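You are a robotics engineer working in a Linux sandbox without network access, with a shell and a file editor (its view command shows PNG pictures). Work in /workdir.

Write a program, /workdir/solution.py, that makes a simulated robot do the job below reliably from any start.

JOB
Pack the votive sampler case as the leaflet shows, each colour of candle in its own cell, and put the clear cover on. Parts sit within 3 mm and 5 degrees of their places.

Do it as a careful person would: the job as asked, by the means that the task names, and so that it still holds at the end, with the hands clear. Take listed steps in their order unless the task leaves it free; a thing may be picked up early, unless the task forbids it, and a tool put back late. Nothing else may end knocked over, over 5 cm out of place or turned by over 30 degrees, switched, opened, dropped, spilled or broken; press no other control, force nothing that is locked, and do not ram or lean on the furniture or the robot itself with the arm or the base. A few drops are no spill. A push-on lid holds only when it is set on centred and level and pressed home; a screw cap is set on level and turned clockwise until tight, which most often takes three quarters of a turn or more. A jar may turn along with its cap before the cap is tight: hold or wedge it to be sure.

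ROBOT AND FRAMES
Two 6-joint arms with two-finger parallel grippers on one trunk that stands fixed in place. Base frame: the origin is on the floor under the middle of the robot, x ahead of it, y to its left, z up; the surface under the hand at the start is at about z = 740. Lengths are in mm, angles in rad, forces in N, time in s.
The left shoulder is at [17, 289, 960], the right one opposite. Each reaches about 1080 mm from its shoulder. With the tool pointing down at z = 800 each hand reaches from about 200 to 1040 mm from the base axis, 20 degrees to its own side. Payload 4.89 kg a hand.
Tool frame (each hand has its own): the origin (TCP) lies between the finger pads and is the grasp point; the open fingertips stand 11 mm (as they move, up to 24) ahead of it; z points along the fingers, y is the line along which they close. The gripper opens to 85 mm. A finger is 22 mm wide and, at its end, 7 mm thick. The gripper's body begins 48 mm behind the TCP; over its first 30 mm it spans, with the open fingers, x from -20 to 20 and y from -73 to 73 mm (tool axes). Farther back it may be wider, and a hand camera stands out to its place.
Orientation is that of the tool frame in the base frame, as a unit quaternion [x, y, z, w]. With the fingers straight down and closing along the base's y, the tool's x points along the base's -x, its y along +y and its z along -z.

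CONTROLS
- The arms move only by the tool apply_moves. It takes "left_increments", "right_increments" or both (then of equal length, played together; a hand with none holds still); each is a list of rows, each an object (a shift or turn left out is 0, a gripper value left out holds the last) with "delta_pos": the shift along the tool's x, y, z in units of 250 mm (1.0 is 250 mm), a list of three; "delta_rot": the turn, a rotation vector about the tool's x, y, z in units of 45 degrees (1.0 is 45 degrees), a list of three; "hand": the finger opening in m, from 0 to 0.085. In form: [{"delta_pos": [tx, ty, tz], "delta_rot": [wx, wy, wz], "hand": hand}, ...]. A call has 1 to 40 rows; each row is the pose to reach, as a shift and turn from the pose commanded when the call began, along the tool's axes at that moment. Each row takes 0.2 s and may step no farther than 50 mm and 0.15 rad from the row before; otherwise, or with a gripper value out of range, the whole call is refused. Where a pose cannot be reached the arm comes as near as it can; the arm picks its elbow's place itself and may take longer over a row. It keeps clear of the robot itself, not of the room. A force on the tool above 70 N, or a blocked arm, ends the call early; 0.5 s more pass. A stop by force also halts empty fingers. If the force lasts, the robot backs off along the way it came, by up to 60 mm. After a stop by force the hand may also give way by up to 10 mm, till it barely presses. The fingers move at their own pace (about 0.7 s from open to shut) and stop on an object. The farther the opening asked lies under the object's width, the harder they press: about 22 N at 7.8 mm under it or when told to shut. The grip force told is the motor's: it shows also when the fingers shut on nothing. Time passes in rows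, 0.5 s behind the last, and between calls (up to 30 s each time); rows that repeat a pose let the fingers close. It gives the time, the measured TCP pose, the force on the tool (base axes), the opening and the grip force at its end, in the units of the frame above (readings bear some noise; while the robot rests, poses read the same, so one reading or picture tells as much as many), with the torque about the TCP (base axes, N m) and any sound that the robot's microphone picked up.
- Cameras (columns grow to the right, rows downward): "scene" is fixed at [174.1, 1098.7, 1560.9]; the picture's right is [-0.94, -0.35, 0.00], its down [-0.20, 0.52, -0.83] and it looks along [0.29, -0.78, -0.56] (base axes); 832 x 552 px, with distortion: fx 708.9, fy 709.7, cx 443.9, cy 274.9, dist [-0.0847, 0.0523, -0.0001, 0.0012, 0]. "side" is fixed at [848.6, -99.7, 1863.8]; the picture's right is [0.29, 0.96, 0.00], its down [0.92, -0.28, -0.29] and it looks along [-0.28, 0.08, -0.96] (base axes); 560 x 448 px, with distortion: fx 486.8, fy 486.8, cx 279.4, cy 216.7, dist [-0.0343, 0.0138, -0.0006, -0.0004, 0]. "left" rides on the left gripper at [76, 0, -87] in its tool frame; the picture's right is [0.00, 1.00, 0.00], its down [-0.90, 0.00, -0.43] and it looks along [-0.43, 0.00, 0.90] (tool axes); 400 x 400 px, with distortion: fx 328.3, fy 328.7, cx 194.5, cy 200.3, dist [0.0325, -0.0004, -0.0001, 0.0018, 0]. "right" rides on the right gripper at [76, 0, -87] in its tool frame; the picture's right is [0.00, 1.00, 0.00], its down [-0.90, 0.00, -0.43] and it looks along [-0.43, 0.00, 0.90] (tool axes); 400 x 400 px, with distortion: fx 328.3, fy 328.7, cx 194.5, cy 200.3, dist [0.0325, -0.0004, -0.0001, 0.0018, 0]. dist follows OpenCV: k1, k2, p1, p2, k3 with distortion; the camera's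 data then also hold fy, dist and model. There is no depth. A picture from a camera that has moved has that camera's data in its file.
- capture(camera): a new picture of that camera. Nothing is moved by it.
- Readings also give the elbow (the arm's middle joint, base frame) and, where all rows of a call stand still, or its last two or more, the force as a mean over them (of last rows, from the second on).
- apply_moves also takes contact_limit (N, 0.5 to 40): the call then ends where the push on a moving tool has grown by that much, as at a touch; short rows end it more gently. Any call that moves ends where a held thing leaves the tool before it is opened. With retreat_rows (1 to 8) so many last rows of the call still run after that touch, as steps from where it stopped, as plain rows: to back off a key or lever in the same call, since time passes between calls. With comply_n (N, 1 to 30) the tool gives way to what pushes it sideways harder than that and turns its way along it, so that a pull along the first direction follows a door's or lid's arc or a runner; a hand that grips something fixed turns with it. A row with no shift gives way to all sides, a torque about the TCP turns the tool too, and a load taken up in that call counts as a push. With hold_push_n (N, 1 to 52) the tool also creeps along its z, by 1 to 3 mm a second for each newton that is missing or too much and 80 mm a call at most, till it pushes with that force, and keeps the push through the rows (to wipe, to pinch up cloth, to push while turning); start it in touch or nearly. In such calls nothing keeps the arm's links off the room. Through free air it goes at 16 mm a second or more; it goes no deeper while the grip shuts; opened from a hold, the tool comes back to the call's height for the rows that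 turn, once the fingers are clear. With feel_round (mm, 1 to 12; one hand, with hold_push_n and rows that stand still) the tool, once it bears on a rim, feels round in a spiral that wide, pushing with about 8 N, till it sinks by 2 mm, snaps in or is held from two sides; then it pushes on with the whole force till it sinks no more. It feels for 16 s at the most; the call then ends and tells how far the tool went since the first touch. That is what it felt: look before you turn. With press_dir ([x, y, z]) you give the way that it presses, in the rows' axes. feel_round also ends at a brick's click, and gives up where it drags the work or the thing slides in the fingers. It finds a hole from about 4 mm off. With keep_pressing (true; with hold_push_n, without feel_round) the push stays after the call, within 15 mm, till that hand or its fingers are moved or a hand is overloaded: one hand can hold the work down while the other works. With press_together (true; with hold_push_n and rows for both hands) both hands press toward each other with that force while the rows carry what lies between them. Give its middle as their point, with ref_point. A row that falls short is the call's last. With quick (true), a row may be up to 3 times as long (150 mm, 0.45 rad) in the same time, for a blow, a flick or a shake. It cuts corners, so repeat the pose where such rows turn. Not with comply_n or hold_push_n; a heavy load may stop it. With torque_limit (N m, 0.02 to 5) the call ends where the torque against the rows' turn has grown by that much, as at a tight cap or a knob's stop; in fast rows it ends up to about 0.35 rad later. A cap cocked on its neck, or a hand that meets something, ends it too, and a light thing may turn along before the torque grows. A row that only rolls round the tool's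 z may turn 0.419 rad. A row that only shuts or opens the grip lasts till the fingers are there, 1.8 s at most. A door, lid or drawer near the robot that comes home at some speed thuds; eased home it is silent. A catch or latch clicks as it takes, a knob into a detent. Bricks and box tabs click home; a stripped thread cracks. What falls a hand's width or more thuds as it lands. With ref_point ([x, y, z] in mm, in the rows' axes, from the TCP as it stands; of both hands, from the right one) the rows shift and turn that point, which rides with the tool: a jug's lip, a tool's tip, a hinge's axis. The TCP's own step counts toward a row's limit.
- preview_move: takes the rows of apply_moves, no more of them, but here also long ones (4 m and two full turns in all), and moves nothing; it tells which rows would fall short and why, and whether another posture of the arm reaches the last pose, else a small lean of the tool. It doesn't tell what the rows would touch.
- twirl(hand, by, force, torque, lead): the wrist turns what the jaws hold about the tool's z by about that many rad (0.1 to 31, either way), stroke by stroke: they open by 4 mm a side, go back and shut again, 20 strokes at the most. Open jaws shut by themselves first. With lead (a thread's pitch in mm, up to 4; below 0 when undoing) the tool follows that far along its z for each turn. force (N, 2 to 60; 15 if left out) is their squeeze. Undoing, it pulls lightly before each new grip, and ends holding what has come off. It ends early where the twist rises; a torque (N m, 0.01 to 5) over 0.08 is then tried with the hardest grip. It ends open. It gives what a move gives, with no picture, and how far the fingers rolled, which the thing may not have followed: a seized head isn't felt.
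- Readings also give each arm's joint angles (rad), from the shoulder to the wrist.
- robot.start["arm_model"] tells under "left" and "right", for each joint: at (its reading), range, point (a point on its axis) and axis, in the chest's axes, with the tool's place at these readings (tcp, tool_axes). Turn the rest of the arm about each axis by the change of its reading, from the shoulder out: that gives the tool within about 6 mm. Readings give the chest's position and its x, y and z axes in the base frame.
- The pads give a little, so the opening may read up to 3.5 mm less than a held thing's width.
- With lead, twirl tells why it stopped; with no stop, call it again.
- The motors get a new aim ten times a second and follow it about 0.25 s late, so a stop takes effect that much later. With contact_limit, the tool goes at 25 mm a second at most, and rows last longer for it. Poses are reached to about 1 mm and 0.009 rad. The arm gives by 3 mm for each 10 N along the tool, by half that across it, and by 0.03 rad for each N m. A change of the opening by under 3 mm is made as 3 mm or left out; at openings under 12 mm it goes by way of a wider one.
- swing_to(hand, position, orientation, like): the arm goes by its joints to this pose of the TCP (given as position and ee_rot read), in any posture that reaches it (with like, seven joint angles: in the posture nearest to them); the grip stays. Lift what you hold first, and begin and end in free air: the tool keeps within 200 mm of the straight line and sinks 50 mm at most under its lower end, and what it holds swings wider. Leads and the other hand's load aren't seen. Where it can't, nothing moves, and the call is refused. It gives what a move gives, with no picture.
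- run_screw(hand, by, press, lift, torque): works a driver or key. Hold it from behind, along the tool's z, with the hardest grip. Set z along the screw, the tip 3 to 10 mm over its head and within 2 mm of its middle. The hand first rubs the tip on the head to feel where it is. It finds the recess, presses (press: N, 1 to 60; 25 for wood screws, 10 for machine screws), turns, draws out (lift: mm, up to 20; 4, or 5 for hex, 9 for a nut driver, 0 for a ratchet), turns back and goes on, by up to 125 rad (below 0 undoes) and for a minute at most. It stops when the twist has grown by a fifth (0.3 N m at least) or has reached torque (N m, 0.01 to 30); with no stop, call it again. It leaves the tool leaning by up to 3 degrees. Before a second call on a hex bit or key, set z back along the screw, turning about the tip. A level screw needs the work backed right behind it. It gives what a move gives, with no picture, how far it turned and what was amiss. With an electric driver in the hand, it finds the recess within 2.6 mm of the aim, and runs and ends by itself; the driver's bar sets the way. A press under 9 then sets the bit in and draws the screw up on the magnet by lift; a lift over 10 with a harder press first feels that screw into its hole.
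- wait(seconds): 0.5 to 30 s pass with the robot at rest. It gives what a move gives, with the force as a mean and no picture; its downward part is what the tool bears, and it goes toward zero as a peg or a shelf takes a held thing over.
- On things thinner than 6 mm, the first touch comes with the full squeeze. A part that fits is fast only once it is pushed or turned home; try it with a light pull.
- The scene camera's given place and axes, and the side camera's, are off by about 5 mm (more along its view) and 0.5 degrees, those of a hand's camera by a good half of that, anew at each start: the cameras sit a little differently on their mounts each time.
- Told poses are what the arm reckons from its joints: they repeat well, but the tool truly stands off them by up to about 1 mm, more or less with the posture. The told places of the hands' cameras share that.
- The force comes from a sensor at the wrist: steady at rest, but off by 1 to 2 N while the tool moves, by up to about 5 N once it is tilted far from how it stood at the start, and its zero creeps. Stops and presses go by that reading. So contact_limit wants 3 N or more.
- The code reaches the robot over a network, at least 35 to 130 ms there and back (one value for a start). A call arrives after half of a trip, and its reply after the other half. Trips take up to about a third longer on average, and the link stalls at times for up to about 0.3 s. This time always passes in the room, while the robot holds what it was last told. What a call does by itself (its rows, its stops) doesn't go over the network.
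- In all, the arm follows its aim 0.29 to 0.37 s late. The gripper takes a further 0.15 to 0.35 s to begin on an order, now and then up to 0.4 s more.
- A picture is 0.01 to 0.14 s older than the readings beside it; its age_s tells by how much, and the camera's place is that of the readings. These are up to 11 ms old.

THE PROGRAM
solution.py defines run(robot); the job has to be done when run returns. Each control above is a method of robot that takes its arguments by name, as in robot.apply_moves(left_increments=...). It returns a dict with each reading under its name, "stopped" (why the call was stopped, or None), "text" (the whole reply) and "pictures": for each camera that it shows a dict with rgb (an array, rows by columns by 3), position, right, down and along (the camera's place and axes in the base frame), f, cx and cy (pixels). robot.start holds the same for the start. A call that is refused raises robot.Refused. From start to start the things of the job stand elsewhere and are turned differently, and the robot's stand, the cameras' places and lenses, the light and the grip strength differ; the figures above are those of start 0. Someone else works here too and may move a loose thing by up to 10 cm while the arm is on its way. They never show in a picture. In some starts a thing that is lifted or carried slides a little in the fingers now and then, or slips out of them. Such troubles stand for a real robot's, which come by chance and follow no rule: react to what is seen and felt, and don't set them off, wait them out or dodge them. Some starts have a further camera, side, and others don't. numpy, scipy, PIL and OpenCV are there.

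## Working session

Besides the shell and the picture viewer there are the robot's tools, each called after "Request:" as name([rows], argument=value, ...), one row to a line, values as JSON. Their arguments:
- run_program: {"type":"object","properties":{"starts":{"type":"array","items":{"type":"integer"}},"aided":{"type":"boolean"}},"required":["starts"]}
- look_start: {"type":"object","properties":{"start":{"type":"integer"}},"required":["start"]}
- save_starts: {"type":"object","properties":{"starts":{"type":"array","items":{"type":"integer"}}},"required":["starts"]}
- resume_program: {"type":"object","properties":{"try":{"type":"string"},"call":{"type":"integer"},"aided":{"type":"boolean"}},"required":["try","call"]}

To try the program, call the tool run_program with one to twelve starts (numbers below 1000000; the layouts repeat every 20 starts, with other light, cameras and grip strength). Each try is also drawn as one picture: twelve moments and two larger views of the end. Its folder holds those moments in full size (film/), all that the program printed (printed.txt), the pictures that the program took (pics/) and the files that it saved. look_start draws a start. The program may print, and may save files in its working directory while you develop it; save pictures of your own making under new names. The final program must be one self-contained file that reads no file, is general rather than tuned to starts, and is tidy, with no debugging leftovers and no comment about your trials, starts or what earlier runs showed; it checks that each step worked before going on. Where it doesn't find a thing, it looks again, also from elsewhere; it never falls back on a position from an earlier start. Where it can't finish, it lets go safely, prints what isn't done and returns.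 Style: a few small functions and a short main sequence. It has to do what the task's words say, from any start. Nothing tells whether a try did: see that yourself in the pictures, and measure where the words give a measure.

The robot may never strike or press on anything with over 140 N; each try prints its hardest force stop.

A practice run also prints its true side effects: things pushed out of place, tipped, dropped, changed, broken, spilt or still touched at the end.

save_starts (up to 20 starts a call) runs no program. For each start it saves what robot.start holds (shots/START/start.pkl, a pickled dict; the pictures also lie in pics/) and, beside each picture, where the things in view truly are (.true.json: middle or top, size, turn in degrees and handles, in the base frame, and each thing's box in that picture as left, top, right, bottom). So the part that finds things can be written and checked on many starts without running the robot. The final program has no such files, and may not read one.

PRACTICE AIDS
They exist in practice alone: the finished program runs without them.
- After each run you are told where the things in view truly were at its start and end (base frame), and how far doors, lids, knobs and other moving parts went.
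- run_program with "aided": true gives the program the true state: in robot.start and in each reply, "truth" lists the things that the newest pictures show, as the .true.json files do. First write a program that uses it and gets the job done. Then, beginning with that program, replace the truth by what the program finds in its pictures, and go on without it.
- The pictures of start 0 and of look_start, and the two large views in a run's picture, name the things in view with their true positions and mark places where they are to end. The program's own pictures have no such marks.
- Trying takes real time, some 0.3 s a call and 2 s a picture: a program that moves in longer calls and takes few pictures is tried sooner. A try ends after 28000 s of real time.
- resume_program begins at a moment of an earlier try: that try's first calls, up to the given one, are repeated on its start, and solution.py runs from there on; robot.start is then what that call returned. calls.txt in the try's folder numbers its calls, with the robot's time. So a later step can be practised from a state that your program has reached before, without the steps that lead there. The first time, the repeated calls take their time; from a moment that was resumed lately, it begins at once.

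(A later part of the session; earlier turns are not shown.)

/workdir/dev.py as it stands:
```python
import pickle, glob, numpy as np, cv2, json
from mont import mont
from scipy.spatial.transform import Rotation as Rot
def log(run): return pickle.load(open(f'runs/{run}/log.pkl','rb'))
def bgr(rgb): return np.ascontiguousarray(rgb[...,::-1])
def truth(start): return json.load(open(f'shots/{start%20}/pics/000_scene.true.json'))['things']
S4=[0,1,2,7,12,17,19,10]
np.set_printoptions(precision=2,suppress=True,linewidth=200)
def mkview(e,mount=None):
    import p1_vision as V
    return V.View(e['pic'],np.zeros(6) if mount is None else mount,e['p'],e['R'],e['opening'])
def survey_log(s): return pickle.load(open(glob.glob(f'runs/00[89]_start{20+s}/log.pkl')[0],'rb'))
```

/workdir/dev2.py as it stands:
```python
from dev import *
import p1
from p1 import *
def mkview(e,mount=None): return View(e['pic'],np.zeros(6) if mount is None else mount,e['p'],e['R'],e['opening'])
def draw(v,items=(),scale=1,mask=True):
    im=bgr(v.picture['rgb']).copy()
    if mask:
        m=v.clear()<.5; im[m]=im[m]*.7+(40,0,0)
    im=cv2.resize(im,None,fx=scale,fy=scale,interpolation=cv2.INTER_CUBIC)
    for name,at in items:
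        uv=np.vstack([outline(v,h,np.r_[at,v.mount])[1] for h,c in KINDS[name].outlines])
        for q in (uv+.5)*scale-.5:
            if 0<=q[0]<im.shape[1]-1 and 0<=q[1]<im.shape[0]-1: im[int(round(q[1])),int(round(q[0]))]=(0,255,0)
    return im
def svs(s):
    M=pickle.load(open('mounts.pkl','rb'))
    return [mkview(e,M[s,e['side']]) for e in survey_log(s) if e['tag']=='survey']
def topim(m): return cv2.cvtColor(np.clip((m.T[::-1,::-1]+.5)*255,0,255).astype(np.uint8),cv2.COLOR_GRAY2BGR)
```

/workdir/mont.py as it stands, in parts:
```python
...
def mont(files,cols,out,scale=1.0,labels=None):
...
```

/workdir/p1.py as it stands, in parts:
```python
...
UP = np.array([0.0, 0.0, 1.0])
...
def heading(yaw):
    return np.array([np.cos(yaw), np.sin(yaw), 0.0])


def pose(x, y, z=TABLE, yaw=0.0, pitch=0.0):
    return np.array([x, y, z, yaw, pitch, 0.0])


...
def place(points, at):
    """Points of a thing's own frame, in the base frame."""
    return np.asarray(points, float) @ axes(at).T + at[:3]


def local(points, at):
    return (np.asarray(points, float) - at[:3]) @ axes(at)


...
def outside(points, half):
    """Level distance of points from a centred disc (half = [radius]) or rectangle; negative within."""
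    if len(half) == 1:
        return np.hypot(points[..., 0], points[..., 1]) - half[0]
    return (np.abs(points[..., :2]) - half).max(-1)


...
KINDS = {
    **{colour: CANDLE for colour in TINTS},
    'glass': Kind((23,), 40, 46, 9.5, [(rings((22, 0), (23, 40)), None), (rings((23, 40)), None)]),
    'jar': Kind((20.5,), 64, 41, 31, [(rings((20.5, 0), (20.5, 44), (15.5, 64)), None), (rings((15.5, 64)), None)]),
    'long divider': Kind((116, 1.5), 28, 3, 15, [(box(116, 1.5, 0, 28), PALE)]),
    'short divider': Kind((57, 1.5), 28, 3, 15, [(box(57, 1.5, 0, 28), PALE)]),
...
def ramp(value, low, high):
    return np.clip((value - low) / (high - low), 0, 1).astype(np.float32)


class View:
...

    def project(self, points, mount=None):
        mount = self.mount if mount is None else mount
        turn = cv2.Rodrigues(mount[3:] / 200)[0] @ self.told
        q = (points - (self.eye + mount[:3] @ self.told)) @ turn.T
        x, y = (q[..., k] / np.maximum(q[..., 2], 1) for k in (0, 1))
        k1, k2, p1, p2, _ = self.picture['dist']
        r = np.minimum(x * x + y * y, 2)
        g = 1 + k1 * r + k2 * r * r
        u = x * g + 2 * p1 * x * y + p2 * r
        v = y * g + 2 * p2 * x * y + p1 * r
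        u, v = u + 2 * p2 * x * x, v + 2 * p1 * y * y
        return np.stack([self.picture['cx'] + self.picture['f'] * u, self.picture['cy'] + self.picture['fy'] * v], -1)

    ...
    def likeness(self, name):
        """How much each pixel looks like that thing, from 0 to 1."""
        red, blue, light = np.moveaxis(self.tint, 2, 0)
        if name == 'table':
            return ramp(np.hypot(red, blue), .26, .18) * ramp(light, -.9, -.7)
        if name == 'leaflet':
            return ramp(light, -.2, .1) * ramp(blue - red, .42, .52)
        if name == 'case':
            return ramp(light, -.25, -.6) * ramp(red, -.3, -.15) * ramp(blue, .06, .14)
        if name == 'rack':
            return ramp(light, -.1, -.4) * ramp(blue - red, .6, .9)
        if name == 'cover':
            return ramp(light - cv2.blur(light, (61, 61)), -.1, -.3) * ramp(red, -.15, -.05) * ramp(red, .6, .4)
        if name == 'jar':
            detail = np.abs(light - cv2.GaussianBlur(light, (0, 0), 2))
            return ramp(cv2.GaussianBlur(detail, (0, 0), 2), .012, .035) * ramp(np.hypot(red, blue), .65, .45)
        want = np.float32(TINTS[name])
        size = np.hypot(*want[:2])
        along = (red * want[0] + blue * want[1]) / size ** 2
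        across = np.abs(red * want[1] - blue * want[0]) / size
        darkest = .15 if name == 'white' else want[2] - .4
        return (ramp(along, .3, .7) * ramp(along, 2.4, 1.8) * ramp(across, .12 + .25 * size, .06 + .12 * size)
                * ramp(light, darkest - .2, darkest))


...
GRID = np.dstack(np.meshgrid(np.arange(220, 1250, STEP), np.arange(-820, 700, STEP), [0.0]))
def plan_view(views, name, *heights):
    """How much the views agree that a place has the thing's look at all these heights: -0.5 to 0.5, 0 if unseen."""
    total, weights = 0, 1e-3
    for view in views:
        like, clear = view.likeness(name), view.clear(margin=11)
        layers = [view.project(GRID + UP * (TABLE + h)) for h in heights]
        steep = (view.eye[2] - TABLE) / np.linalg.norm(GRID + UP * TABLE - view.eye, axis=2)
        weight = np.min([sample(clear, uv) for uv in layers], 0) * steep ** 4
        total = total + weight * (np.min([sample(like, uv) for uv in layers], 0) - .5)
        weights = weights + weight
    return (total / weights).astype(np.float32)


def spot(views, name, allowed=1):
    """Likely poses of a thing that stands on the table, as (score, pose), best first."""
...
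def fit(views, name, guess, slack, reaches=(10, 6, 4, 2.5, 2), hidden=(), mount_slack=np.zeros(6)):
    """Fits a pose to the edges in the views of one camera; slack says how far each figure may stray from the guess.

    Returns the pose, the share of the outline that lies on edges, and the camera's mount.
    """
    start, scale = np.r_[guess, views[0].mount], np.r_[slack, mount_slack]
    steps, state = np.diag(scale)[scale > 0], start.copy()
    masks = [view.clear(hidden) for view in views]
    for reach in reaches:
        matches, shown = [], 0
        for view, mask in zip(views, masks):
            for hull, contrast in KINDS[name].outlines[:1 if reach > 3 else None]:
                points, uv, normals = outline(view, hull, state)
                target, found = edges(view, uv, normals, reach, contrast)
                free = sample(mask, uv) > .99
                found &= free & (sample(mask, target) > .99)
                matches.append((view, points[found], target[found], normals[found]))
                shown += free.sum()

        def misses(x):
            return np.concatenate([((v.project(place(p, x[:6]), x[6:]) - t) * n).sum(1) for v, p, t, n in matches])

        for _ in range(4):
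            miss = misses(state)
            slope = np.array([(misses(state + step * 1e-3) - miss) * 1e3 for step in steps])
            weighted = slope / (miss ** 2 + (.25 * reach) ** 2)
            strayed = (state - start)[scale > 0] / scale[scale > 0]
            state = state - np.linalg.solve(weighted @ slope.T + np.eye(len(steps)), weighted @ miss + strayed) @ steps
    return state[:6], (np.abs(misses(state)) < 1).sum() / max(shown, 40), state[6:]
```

View /workdir/v/a.png

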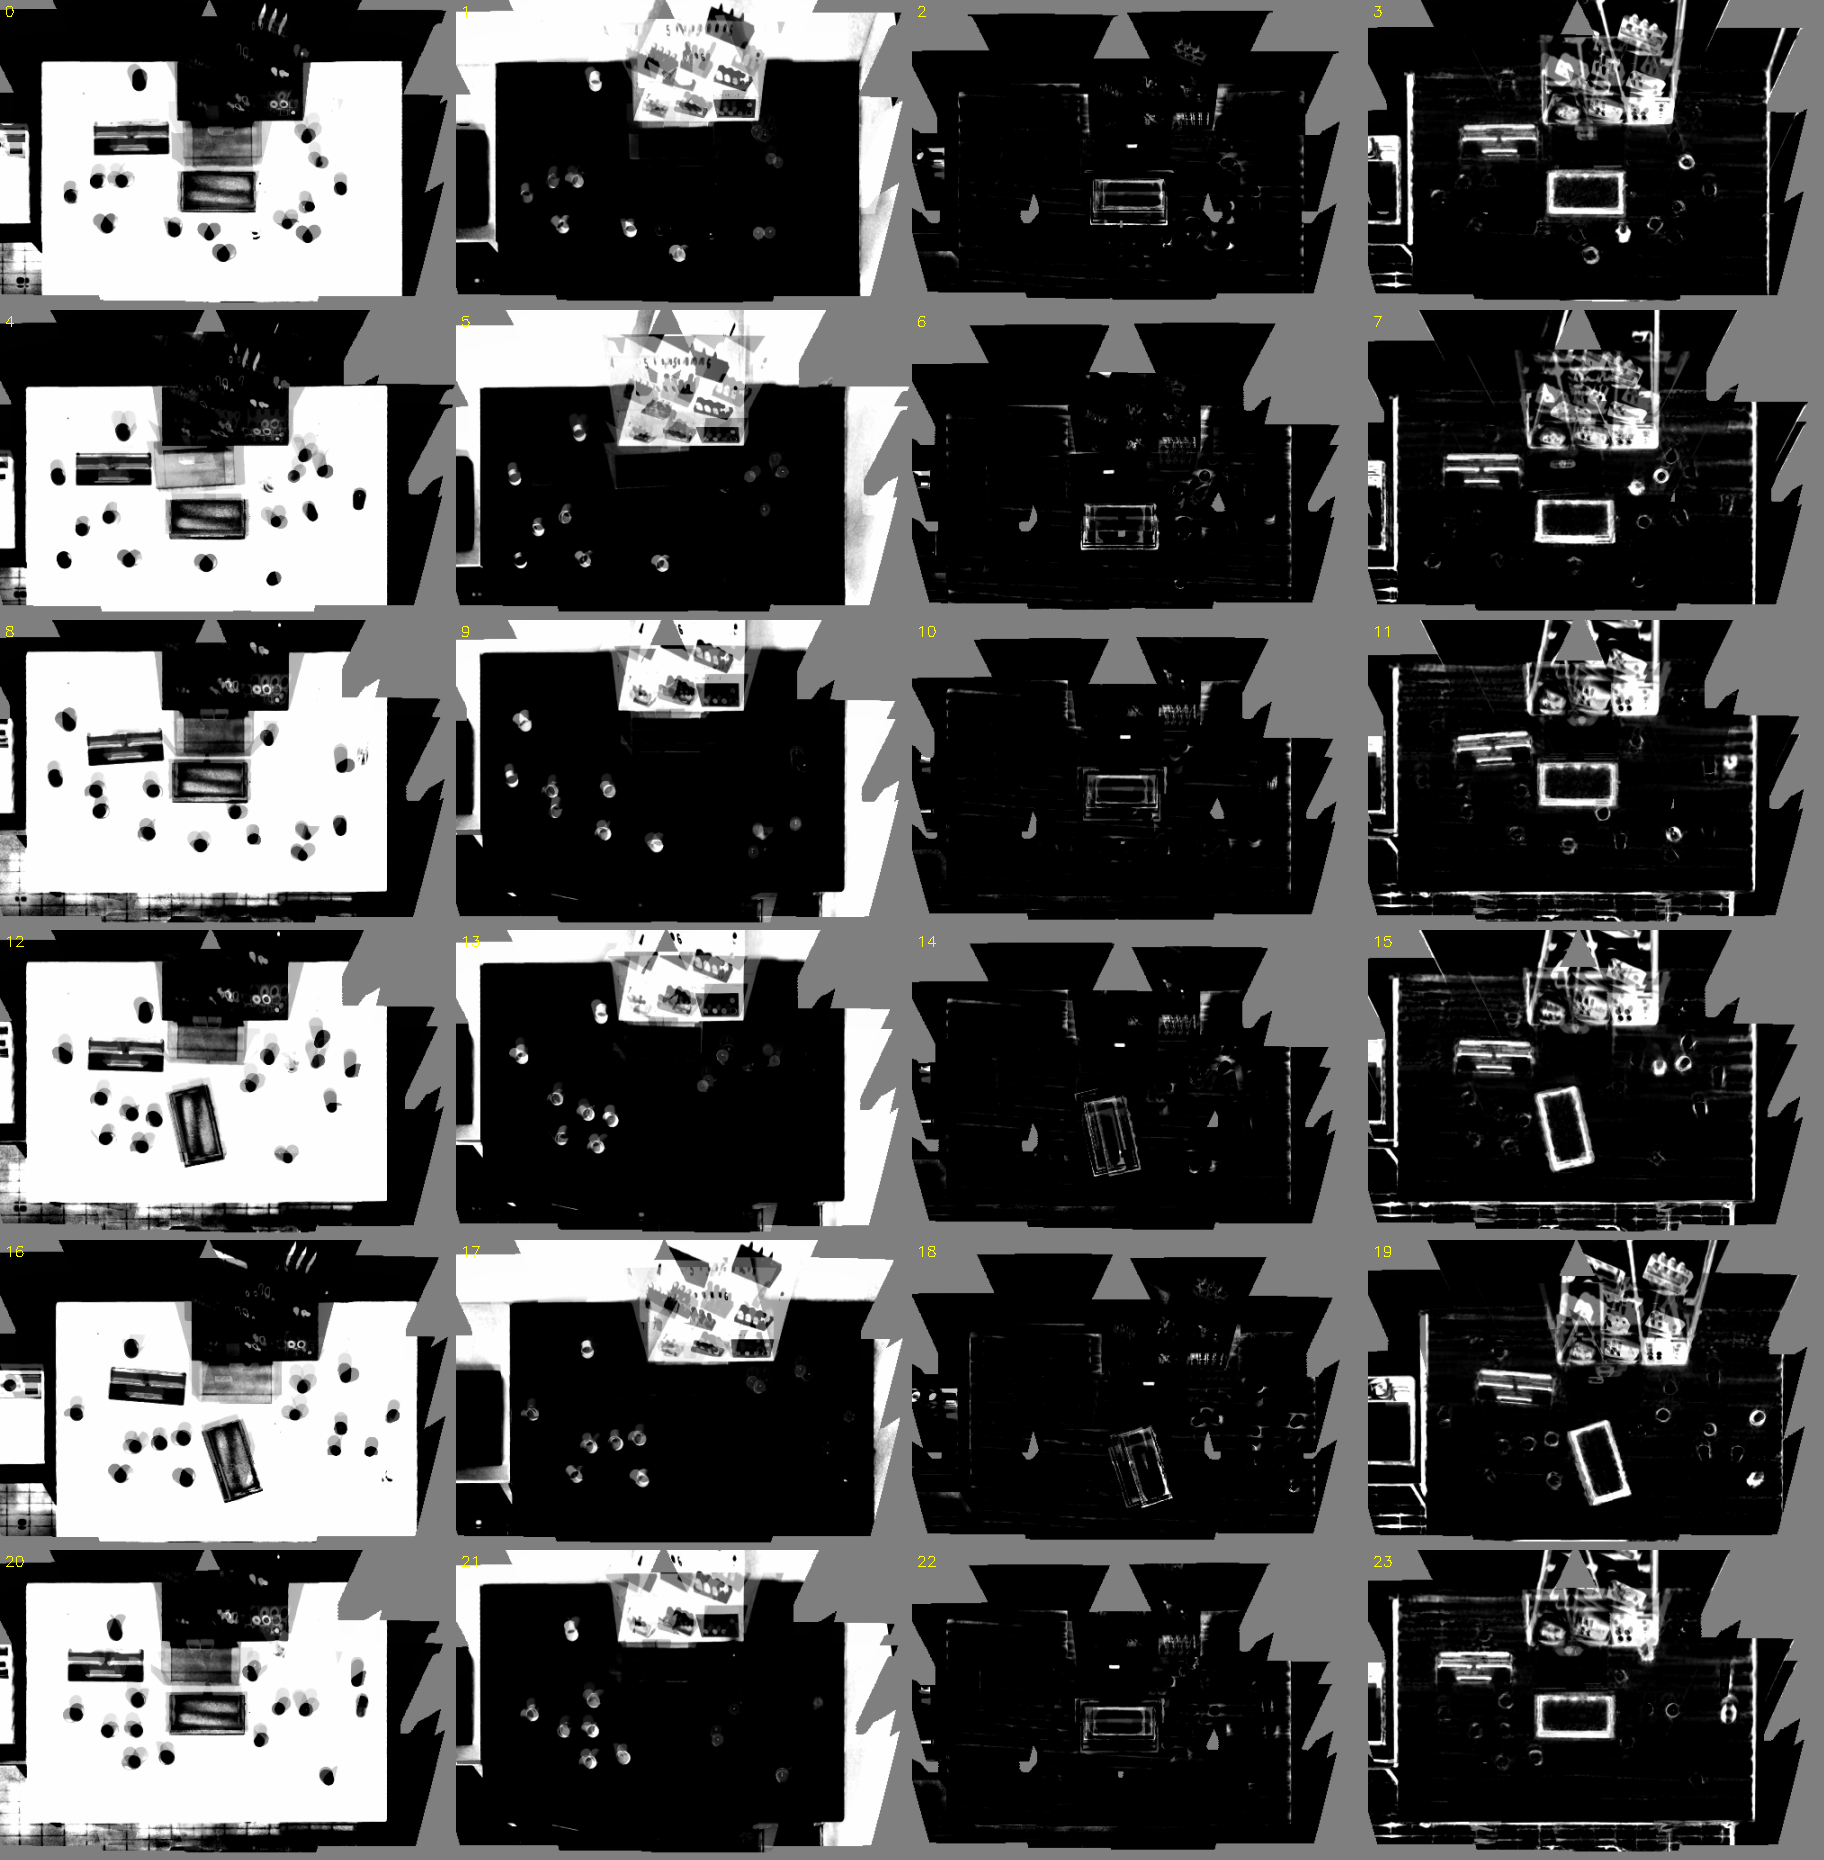

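```bash
cd /workdir && python3 - <<'EOF'
s=open('p1.py').read()
s=s.replace("""        if name == 'leaflet':
            return ramp(light, -.2, .1) * ramp(blue - red, .42, .52)
""","")
open('p1.py','w').write(s)
EOF
cat > t_inv.py <<'EOF'
from dev2 import *
import time,sys
W={}
for s in range(20):
    vs=svs(s); T=truth(s); t0=time.time()
    wood=plan_view(vs,'table',0)
    labels,_=ndimage.label(ndimage.binary_opening(wood>.3,np.ones((9,9))))
    top=GRID[labels==np.bincount(labels[labels>0]).argmax()]
    lo,hi=top.min(0),top.max(0)
    on=((GRID>=lo)&(GRID<=hi)).all(2)
    sheet=GRID[ndimage.binary_opening((wood<-.3)&on,np.ones((125,50)))]
    x0=sheet[:,0].min(); ys=sheet[sheet[:,0]<x0+10,1]
    allowed=on&~((GRID[...,0]>x0-5)&(GRID[...,1]>ys.min()-5)&(GRID[...,1]<ys.max()+5))
    o='%d %s %s leaf %d %d %d:'%(s,lo[:2],hi[:2],hi[0]-x0,ys.min()-lo[1],ys.max()-ys.min())
    things=[]
    for name,n in (('case',1),('rack',1),('cover',1),('red',1),('orange',1),('yellow',1),('green',1),('blue',1),('purple',1),('white',1),('glass',7),('jar',1)):
        f=spot(vs,name,allowed)
        o+=' %s %.2f/%.2f'%(name[:2],f[n-1][0] if len(f)>=n else 0,f[n][0] if len(f)>n else 0)
        for sc,at in f[:n]:
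            allowed=allowed&(outside(local(GRID,at),KINDS[name].half)>12); things.append((name,at))
    W[s]=dict(things=things,lo=lo,hi=hi,leaf=(x0,ys.min(),ys.max()))
    o+=' maxerr %d'%max(min(np.hypot(*(at[:2]-t['centre'][:2])) for n,at in things) for t in T[5:])
    print(o,'%.1f'%(time.time()-t0))
pickle.dump(W,open('worlds.pkl','wb'))
EOF
OMP_NUM_THREADS=1 python3 t_inv.py
```

```text
Traceback (most recent call last):
  File "/workdir/t_inv.py", line 12, in <module>
    x0=sheet[:,0].min(); ys=sheet[sheet[:,0]<x0+10,1]
ValueError: zero-size array to reduction operation minimum which has no identity
```

```bash
cd /workdir && python3 - <<'EOF'
s=open('t_inv.py').read()
a=s.index("    sheet="); b=s.index("    allowed=on")
s=s[:a]+"""    m=ndimage.uniform_filter(np.where(on,wood,0),(141,65)); c=GRID[np.unravel_index(m.argmin(),m.shape)]
    x0=c[0]-98; ys=np.array([c[1]-212,c[1]+212])
"""+s[b:]
open('t_inv.py','w').write(s)
EOF
OMP_NUM_THREADS=1 python3 t_inv.py
```

```text
0 [ 244. -640.] [1045.  614.] leaf 194 325 424: ca 0.72/0.00 ra 0.36/0.00 co 0.62/0.61 re 0.81/0.21 or 0.63/0.21 ye 0.72/0.21 gr 0.72/0.21 bl 0.77/0.20 pu 0.84/0.21 wh 0.76/0.45 gl 0.86/0.45 ja 0.62/0.50 maxerr 3 4.5
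1 [ 247. -589.] [1045.  632.] leaf 194 325 424: ca 0.60/0.18 ra 0.39/0.21 co 0.67/0.49 re 0.79/0.26 or 0.84/0.26 ye 0.78/0.26 gr 0.71/0.26 bl 0.88/0.26 pu 0.80/0.26 wh 0.84/0.71 gl 0.91/0.39 ja 0.59/0.40 maxerr 3 4.5
2 [ 250. -589.] [1042.  629.] leaf 194 325 424: ca 0.72/0.20 ra 0.41/0.00 co 0.68/0.56 re 0.66/0.26 or 0.57/0.26 ye 0.60/0.26 gr 0.77/0.26 bl 0.89/0.26 pu 0.84/0.26 wh 0.68/0.55 gl 0.87/0.40 ja 0.53/0.37 maxerr 3 4.4
3 [ 244. -589.] [1045.  629.] leaf 194 325 424: ca 0.74/0.20 ra 0.39/0.21 co 0.63/0.53 re 0.58/0.27 or 0.86/0.27 ye 0.74/0.27 gr 0.77/0.27 bl 0.87/0.27 pu 0.87/0.27 wh 0.73/0.56 gl 0.89/0.36 ja 0.53/0.38 maxerr 3 4.6
4 [ 247. -589.] [997. 629.] leaf 197 325 424: ca 0.68/0.00 ra 0.34/0.00 co 0.68/0.53 re 0.65/0.27 or 0.76/0.27 ye 0.72/0.27 gr 0.75/0.27 bl 0.73/0.27 pu 0.88/0.27 wh 0.88/0.41 gl 0.89/0.35 ja 0.65/0.35 maxerr 4 4.6
5 [ 247. -589.] [994. 620.] leaf 197 325 424: ca 0.66/0.00 ra 0.33/0.00 co 0.66/0.60 re 0.81/0.25 or 0.79/0.25 ye 0.70/0.25 gr 0.82/0.25 bl 0.85/0.25 pu 0.83/0.25 wh 0.77/0.69 gl 0.88/0.25 ja 0.57/0.38 maxerr 2 4.7
6 [ 328. -589.] [1144.  632.] leaf 194 325 424: ca 0.65/0.19 ra 0.39/0.21 co 0.70/0.39 re 0.80/0.27 or 0.80/0.27 ye 0.81/0.27 gr 0.71/0.27 bl 0.68/0.27 pu 0.85/0.27 wh 0.61/0.59 gl 0.83/0.43 ja 0.63/0.45 maxerr 3 4.6
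7 [ 328. -589.] [1141.  632.] leaf 194 325 424: ca 0.68/0.20 ra 0.41/0.21 co 0.65/0.43 re 0.67/0.27 or 0.75/0.27 ye 0.67/0.27 gr 0.71/0.27 bl 0.81/0.27 pu 0.79/0.27 wh 0.67/0.62 gl 0.87/0.46 ja 0.50/0.43 maxerr 3 4.5
8 [ 244. -640.] [994. 563.] leaf 194 280 424: ca 0.66/0.00 ra 0.43/0.00 co 0.65/0.40 re 0.76/0.19 or 0.77/0.19 ye 0.80/0.19 gr 0.80/0.19 bl 0.88/0.19 pu 0.85/0.19 wh 0.69/0.62 gl 0.91/0.18 ja 0.56/0.44 maxerr 3 4.4
9 [ 328. -589.] [1144.  668.] leaf 194 325 424: ca 0.65/0.19 ra 0.39/0.21 co 0.70/0.51 re 0.52/0.27 or 0.66/0.27 ye 0.67/0.27 gr 0.55/0.27 bl 0.83/0.27 pu 0.83/0.27 wh 0.71/0.70 gl 0.64/0.41 ja 0.54/0.41 maxerr 4 4.7
10 [ 292. -640.] [1096.  614.] leaf 194 325 424: ca 0.76/0.00 ra 0.36/0.00 co 0.68/0.56 re 0.81/0.00 or 0.69/0.00 ye 0.61/0.00 gr 0.75/0.00 bl 0.86/0.00 pu 0.81/0.00 wh 0.81/0.70 gl 0.87/0.47 ja 0.55/0.47 maxerr 3 4.7
11 [ 250. -691.] [994. 512.] leaf 194 325 424: ca 0.71/0.00 ra 0.40/0.00 co 0.74/0.38 re 0.74/0.23 or 0.82/0.23 ye 0.58/0.23 gr 0.75/0.23 bl 0.87/0.23 pu 0.88/0.23 wh 0.63/0.46 gl 0.84/0.23 ja 0.57/0.41 maxerr 3 4.6
12 [ 244. -640.] [994. 560.] leaf 194 325 424: ca 0.61/0.00 ra 0.41/0.00 co 0.72/0.56 re 0.76/0.20 or 0.78/0.20 ye 0.53/0.20 gr 0.84/0.20 bl 0.85/0.20 pu 0.88/0.20 wh 0.71/0.65 gl 0.91/0.17 ja 0.59/0.46 maxerr 2 4.7
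13 [ 244. -688.] [1045.  512.] leaf 194 325 424: ca 0.68/0.00 ra 0.40/0.00 co 0.66/0.41 re 0.73/0.24 or 0.78/0.24 ye 0.76/0.24 gr 0.75/0.24 bl 0.77/0.24 pu 0.86/0.24 wh 0.82/0.51 gl 0.89/0.23 ja 0.63/0.40 maxerr 2 4.5
14 [ 328. -589.] [1144.  635.] leaf 194 325 424: ca 0.70/0.21 ra 0.40/0.24 co 0.68/0.62 re 0.86/0.24 or 0.76/0.24 ye 0.71/0.24 gr 0.68/0.24 bl 0.74/0.24 pu 0.82/0.24 wh 0.65/0.58 gl 0.66/0.42 ja 0.58/0.42 maxerr 4 4.5
15 [ 244. -589.] [994. 614.] leaf 197 325 424: ca 0.65/0.00 ra 0.45/0.00 co 0.64/0.51 re 0.82/0.25 or 0.75/0.25 ye 0.82/0.25 gr 0.77/0.25 bl 0.76/0.25 pu 0.82/0.25 wh 0.79/0.53 gl 0.93/0.21 ja 0.61/0.35 maxerr 2 5.0
16 [ 244. -589.] [1042.  629.] leaf 194 325 424: ca 0.68/0.19 ra 0.40/0.00 co 0.66/0.59 re 0.80/0.27 or 0.70/0.27 ye 0.88/0.27 gr 0.71/0.27 bl 0.87/0.27 pu 0.79/0.27 wh 0.63/0.60 gl 0.64/0.40 ja 0.57/0.40 maxerr 3 4.3
17 [ 328. -592.] [1144.  632.] leaf 194 325 424: ca 0.73/0.20 ra 0.42/0.23 co 0.60/0.44 re 0.72/0.24 or 0.67/0.24 ye 0.82/0.24 gr 0.76/0.24 bl 0.70/0.24 pu 0.72/0.24 wh 0.69/0.54 gl 0.59/0.42 ja 0.49/0.43 maxerr 5 4.5
18 [ 304. -589.] [1141.  674.] leaf 194 325 424: ca 0.70/0.20 ra 0.37/0.22 co 0.69/0.43 re 0.48/0.25 or 0.72/0.25 ye 0.78/0.25 gr 0.84/0.25 bl 0.76/0.25 pu 0.88/0.25 wh 0.78/0.66 gl 0.68/0.41 ja 0.44/0.41 maxerr 3 4.6
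19 [ 328. -589.] [1144.  632.] leaf 194 325 424: ca 0.68/0.20 ra 0.43/0.22 co 0.75/0.59 re 0.83/0.27 or 0.75/0.27 ye 0.64/0.27 gr 0.80/0.27 bl 0.77/0.27 pu 0.82/0.27 wh 0.74/0.54 gl 0.89/0.44 ja 0.57/0.41 maxerr 4 4.5
```

```bash
cd /workdir && python3 - <<'EOF'
s=open('p1.py').read()
s=s.replace("""    def project(self, points, mount=None):
        mount = self.mount if mount is None else mount
""","""    def project(self, points, correction=0):
        mount = self.mount + correction
""")
s=s.replace("np.r_[guess, views[0].mount]","np.r_[guess, np.zeros(6)]")
s=s.replace("Fits a pose to the edges in the views of one camera;","Fits a pose to the edges in the views;").replace("and the camera's mount.","and a correction of the camera's mount.")
s=s.replace("total, weights = 0, 1e-3","total, weights = -2e-4, 1e-3").replace("-0.5 to 0.5, 0 if unseen.","-0.5 to 0.5.")
open('p1.py','w').write(s)
s=open('dev2.py').read().replace("np.r_[at,v.mount]","np.r_[at,np.zeros(6)]"); open('dev2.py','w').write(s)
EOF
cat > t_close.py <<'EOF'
from dev2 import *
l=log('007_start0')
M={}
for side in('left','right'):
    vs=[mkview(e) for e in log('004_start0') if e['side']==side and e['tag'] in('case','survey')]
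    a,q,M[side]=fit(vs,'case',pose(609,-27,740,-np.pi/2),(10,10,0,.1,0,0),(14,8,5,3,2,2),mount_slack=(3,3,3,1.2,1.2,1.2)); print(a,q,M[side])
def tr(e,k):
    t=e['truth']; t=t['things'] if isinstance(t,dict) else t
    return t
ims=[]
g=None
for i,e in enumerate(l):
    v=mkview(e,M[e['side']]); a,b=e['tag'].split(); yaw=np.arctan2(-e['R'][1,0],-e['R'][0,0])
    name={'div1':'long divider','div2':'short divider','div3':'short divider','div4':'short divider','glass':'glass','candle':'orange','jar':'jar','cover':'cover'}[a]
    dz={'div':783-746,'gla':791.4-740,'can':799.6-740,'cov':839-740,'jar':0}[a[:3]]
    c=e['p']-heading(yaw)*(22 if name[0]=='s' else 0)
    held=b in('grip','held','above','near','in')
    z=e['p'][2]-dz if held or b=='at' else (746 if a[:3]=='div' else 740) if b=='over' else 750 if a=='candle' else 745
    g=pose(c[0],c[1],z,yaw)
    slack=(4,4,4,0,.08,0) if held else (5,5,0,.05 if len(KINDS[name].half)>1 else 0,0,0)
    at,q,_=fit([v],name,g+(1,-1,0,0,0,0),slack)
    d=local(at[:3],g)
    o='%2d %-13s'%(i,e['tag'])+str(np.r_[d,np.degrees(at[3:5]-g[3:5])])+' %.2f'%q; items=[(name,at)]
    if b in('above','near','done'):
        ca,q,_=fit([v],'case',pose(610,-26,740,-np.pi/2),(5,5,0,.03,0,0),hidden=[place(KINDS[name].outlines[0][0],at)]); items.append(('case',ca))
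        o+='  case'+str(np.r_[ca[:2],np.degrees(ca[3])])+' %.2f'%q
    print(o)
    if i in(0,4,7,8,12,40,44,47,56,60,63,64,65,69,72,66): ims.append(draw(v,items))
mont(ims,4,'v/a.png')
EOF
OMP_NUM_THREADS=1 python3 t_close.py
```

```text
[608.74 -26.88 740.    -1.57   0.     0.  ] 0.8681318681318682 [-2.16  1.87 -1.67 -0.29  0.4  -0.24]
[608.81 -26.93 740.    -1.57   0.     0.  ] 0.8743509865005192 [ 0.98 -0.43  0.53 -0.25 -0.95  0.78]
 0 div1 over    [-1.83 -0.1   0.   -0.14  0.  ] 1.00
 1 div1 at      [ 1.01  0.17  0.   -0.58  0.  ] 0.99
 2 div1 grip    [ 1.01  0.18 -0.17  0.    4.47] 0.98
 3 div1 held    [ 1.    0.17  3.16  0.   -0.47] 0.99
 4 div1 above   [ 0.99 -0.08  1.07  0.   -0.23] 0.94  case[608.71 -25.98 -90.18] 0.96
 5 div1 near    [1.02 0.32 1.23 0.   0.61] 0.99  case[608.98 -27.46 -90.19] 0.93
 6 div1 in      [ 1.13 -0.08  4.4   0.    0.8 ] 0.99
 7 div1 done    [-1.71 -0.24  0.   -0.08  0.  ] 1.00  case[608.75 -26.12 -90.14] 0.97
 8 div2 over    [ 0.2  -0.15  0.    0.09  0.  ] 0.97
 9 div2 at      [ 0.16 -0.57  0.   -0.33  0.  ] 0.98
10 div2 grip    [ 0.16 -0.16  4.93  0.    0.35] 0.96
11 div2 held    [-0.27 -0.25  0.4   0.    1.44] 1.00
12 div2 above   [-0.77  0.24  3.29  0.    2.21] 0.98  case[608.63 -26.65 -90.14] 0.77
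13 div2 near    [-0.12 -0.07  3.71  0.    0.8 ] 0.98  case[609.37 -26.77 -90.15] 0.72
14 div2 in      [-0.08 -0.23  3.54  0.    0.84] 0.98
15 div2 done    [-1.64  1.52  0.    0.03  0.  ] 0.97  case[608.87 -26.67 -90.11] 0.84
16 div3 over    [0.34 0.28 0.   0.17 0.  ] 0.98
17 div3 at      [-0.24 -0.47  0.    0.17  0.  ] 0.98
18 div3 grip    [ 0.16 -0.3   4.79  0.   -0.42] 0.96
19 div3 held    [0.12 0.09 0.91 0.   0.06] 1.00
20 div3 above   [ 0.29  0.17 -0.98  0.   -0.83] 0.99  case[608.98 -26.73 -90.16] 0.76
21 div3 near    [ 0.12 -0.33  3.47  0.    0.12] 0.96  case[608.76 -26.   -90.14] 0.97
22 div3 in      [ 1.66 -0.34  3.32  0.    1.  ] 0.97
23 div3 done    [ 2.1  -0.17  0.    0.05  0.  ] 0.97  case[608.83 -25.97 -90.13] 0.74
24 div4 over    [-0.47 -0.91  0.   -0.08  0.  ] 0.97
25 div4 at      [-0.97 -0.51  0.    0.41  0.  ] 0.98
26 div4 grip    [-0.52 -0.3   5.4   0.   -0.48] 0.96
27 div4 held    [-0.05 -0.05  1.52  0.   -0.99] 0.98
28 div4 above   [-0.32  0.1   1.81  0.    0.23] 0.99  case[609.16 -27.12 -90.13] 0.74
29 div4 near    [-0.77 -0.12  2.32  0.   -0.  ] 0.99  case[608.73 -26.98 -90.18] 0.83
30 div4 in      [-1.74 -0.16  2.38  0.    1.99] 0.99
31 div4 done    [0.96 0.2  0.   0.04 0.  ] 0.98  case[608.44 -26.66 -90.16] 0.74
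32 glass over   [-0.15 -0.37  0.    0.    0.  ] 0.95
33 glass at     [-0.23  0.5   0.    0.    0.  ] 0.76
34 glass grip   [-0.95  0.03  2.15  0.   -3.84] 0.72
35 glass held   [-1.33 -0.22  1.63  0.   -2.91] 0.74
36 glass above  [-1.78 -0.07  2.24  0.   -2.68] 0.78  case[607.92 -26.35 -90.23] 0.93
37 glass near   [-1.37 -0.05  1.75  0.   -2.13] 0.76  case[608.42 -26.43 -90.14] 0.84
38 glass in     [-1.08 -0.16  2.19  0.   -2.68] 0.77
39 glass done   [-0.41 -0.28  0.    0.    0.  ] 0.76  case[608.09 -26.54 -90.14] 0.94
40 glass over   [-0.58 -0.19  0.    0.    0.  ] 0.94
41 glass at     [-0.08 -0.36  0.    0.    0.  ] 0.79
42 glass grip   [-0.75 -0.29  2.47  0.   -4.36] 0.76
43 glass held   [-1.17  0.11  2.19  0.   -3.23] 0.78
44 glass above  [-1.33  0.07  2.18  0.   -2.64] 0.79  case[608.21 -25.85 -90.3 ] 0.91
45 glass near   [-1.7   0.19  2.17  0.   -2.08] 0.75  case[608.37 -26.05 -90.09] 0.85
46 glass in     [-1.12  0.23  3.23  0.   -4.41] 0.76
47 glass done   [-0.35  0.03  0.    0.    0.  ] 0.77  case[608.15 -26.23 -90.19] 0.93
48 candle over  [-0.01  1.33  0.    0.    0.  ] 0.82
49 candle at    [-1.01  0.47  0.    0.    0.  ] 0.81
50 candle grip  [ 1.19 -0.14 -1.57  0.   -1.  ] 0.99
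51 candle held  [ 1.33  0.03 -1.73  0.   -1.13] 0.99
52 candle above [ 1.02 -0.29 -1.75  0.   -0.76] 0.95  case[608.33 -26.66 -90.03] 0.87
53 candle near  [ 0.72 -0.19 -1.8   0.   -0.85] 0.96  case[608.35 -26.46 -89.95] 0.81
54 candle in    [ 2.88 -0.04 -0.2   0.   -5.68] 0.70
55 candle done  [0.78 0.04 0.   0.   0.  ] 0.47  case[608.72 -26.76 -89.93] 0.81
56 candle over  [-0.22  0.13  0.    0.    0.  ] 0.83
57 candle at    [-0.35 -0.89  0.    0.    0.  ] 0.82
58 candle grip  [ 1.26 -0.23 -0.86  0.   -1.3 ] 0.93
59 candle held  [ 1.41 -0.05 -1.33  0.   -1.09] 0.89
60 candle above [ 0.75 -0.34  0.09  0.   -2.54] 0.85  case[608.41 -26.27 -90.01] 0.80
61 candle near  [ 0.84 -0.49 -0.57  0.   -1.73] 0.83  case[608.14 -26.14 -90.07] 0.77
62 candle in    [ 1.77 -0.26 -1.66  0.   -1.62] 0.84
63 candle done  [-0.33 -0.57  0.    0.    0.  ] 0.79  case[608.55 -26.67 -89.97] 0.85
64 jar over     [0.89 0.61 0.   0.   0.  ] 0.48
65 cover over   [-0.41 -0.19  0.    0.72  0.  ] 0.76
66 cover at     [-0.56  0.22  0.    0.79  0.  ] 0.74
67 cover grip   [ 0.57 -1.84 -2.62  0.    1.24] 0.47
68 cover held   [ 1.43  0.06 -8.03  0.    5.7 ] 0.40
69 cover above  [-1.67 -0.87 -1.54  0.    1.79] 0.35  case[608.51 -26.   -89.99] 0.72
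70 cover near   [-3.43 -1.78 -0.3   0.    2.54] 0.38  case[608.32 -26.01 -89.91] 0.71
71 cover in     [ 1.25 -0.31 -2.93  0.    0.87] 0.38
72 cover done   [ 0.27 -0.33  0.    0.22  0.  ] 0.67  case[610.5  -26.55 -87.42] 0.28
```

View /workdir/v/a.png

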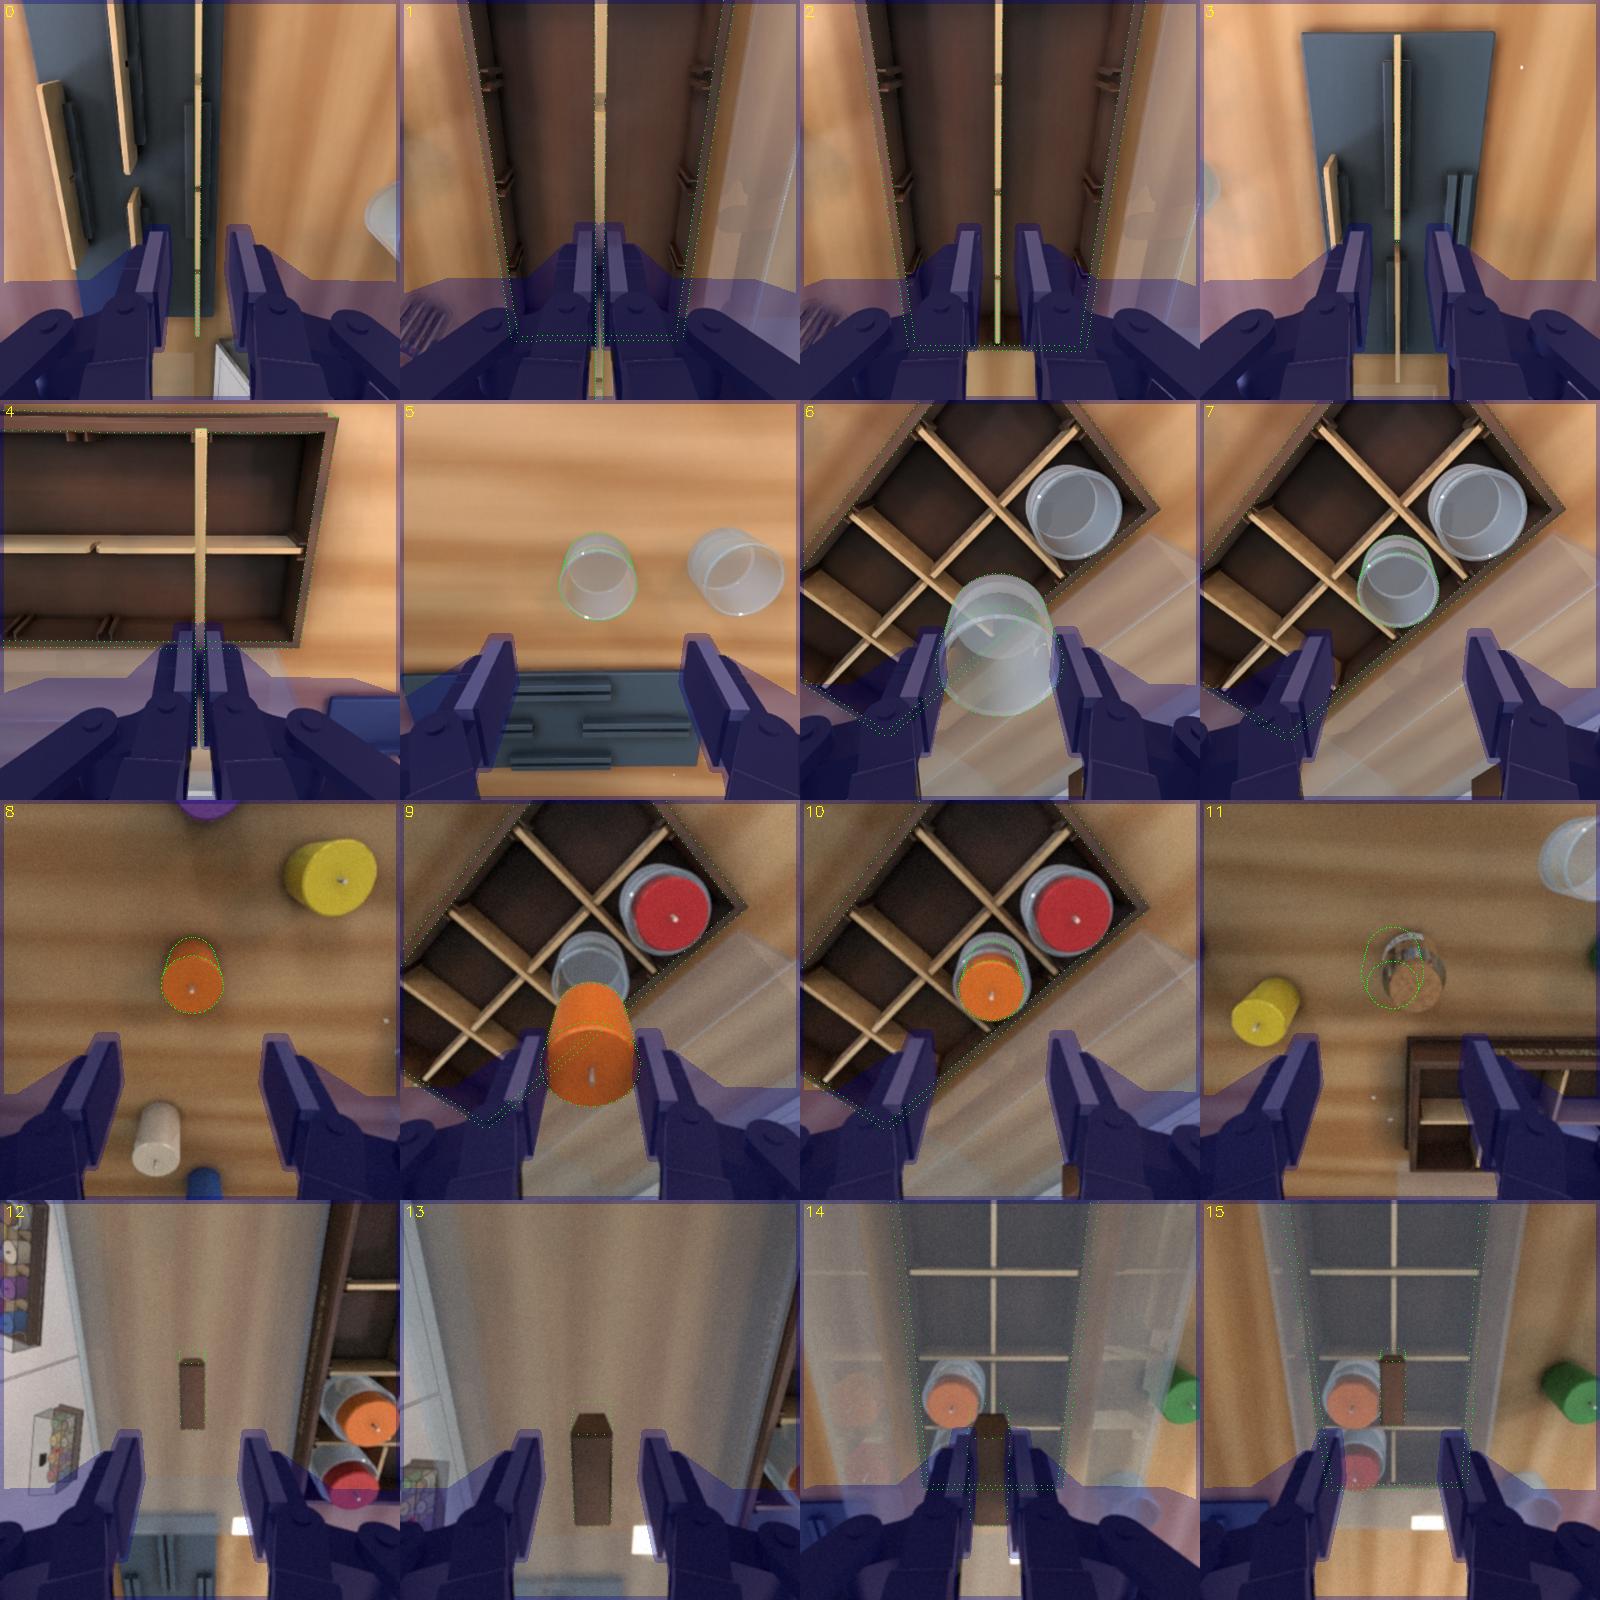

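```bash
cd /workdir && cat > t_zoom.py <<'EOF'
from dev2 import *
l=log('007_start0'); l5=log('005_start0')
M={'left':np.array([-2.16,1.87,-1.67,-0.29,0.4,-0.24]),'right':np.array([0.98,-0.43,0.53,-0.25,-0.95,0.78])}
ims=[]
def crop(v,name,at,h=20,r=80,sc=3):
    c=v.project(at[:3]+UP*h); im=draw(v,[(name,at)],sc,False); im=cv2.copyMakeBorder(im,300,300,300,300,0)
    u,w=(c*sc+300).astype(int); return im[w-r*sc:w+r*sc,u-r*sc:u+r*sc]
for i,name,dz in((45,'glass',51.4),(43,'glass',51.4),(59,'orange',59.6),(66,'cover',99)):
    e=l[i]; v=mkview(e,M[e['side']]); yaw=np.arctan2(-e['R'][1,0],-e['R'][0,0])
    ims.append(crop(v,name,pose(*e['p'][:2],e['p'][2]-dz,yaw),85 if name=='cover' else 25))
vs=[mkview(e,M[e['side']]) for e in l5[8:13]]
for v in vs: print(v.tcp)
for v in vs[1:]:
    at=spot([v],'jar',np.linalg.norm(GRID[...,:2]-(465,-165),axis=2)<110)[0][1]; at,q,_=fit([v],'jar',at,(8,8,0,0,0,0)); print(at,q)
    ims.append(crop(v,'jar',at,30,60,4))
mont(ims,4,'v/a.png')
EOF
OMP_NUM_THREADS=1 python3 t_zoom.py
```

```text
[ 465.1 -164.7  900.3]
[ 465.  -165.3  849.8]
[ 465.5 -204.6  849.7]
[ 425.3 -165.5  850. ]
[ 464.3 -124.6  850.2]
[ 505.3  -194.32  740.      0.      0.      0.  ] 0.4101123595505618
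[ 524.69 -189.63  740.      0.      0.      0.  ] 0.4175824175824176
[ 518.65 -201.29  740.      0.      0.      0.  ] 0.5977011494252874
[ 521.71 -202.49  740.      0.      0.      0.  ] 0.6818181818181818
```

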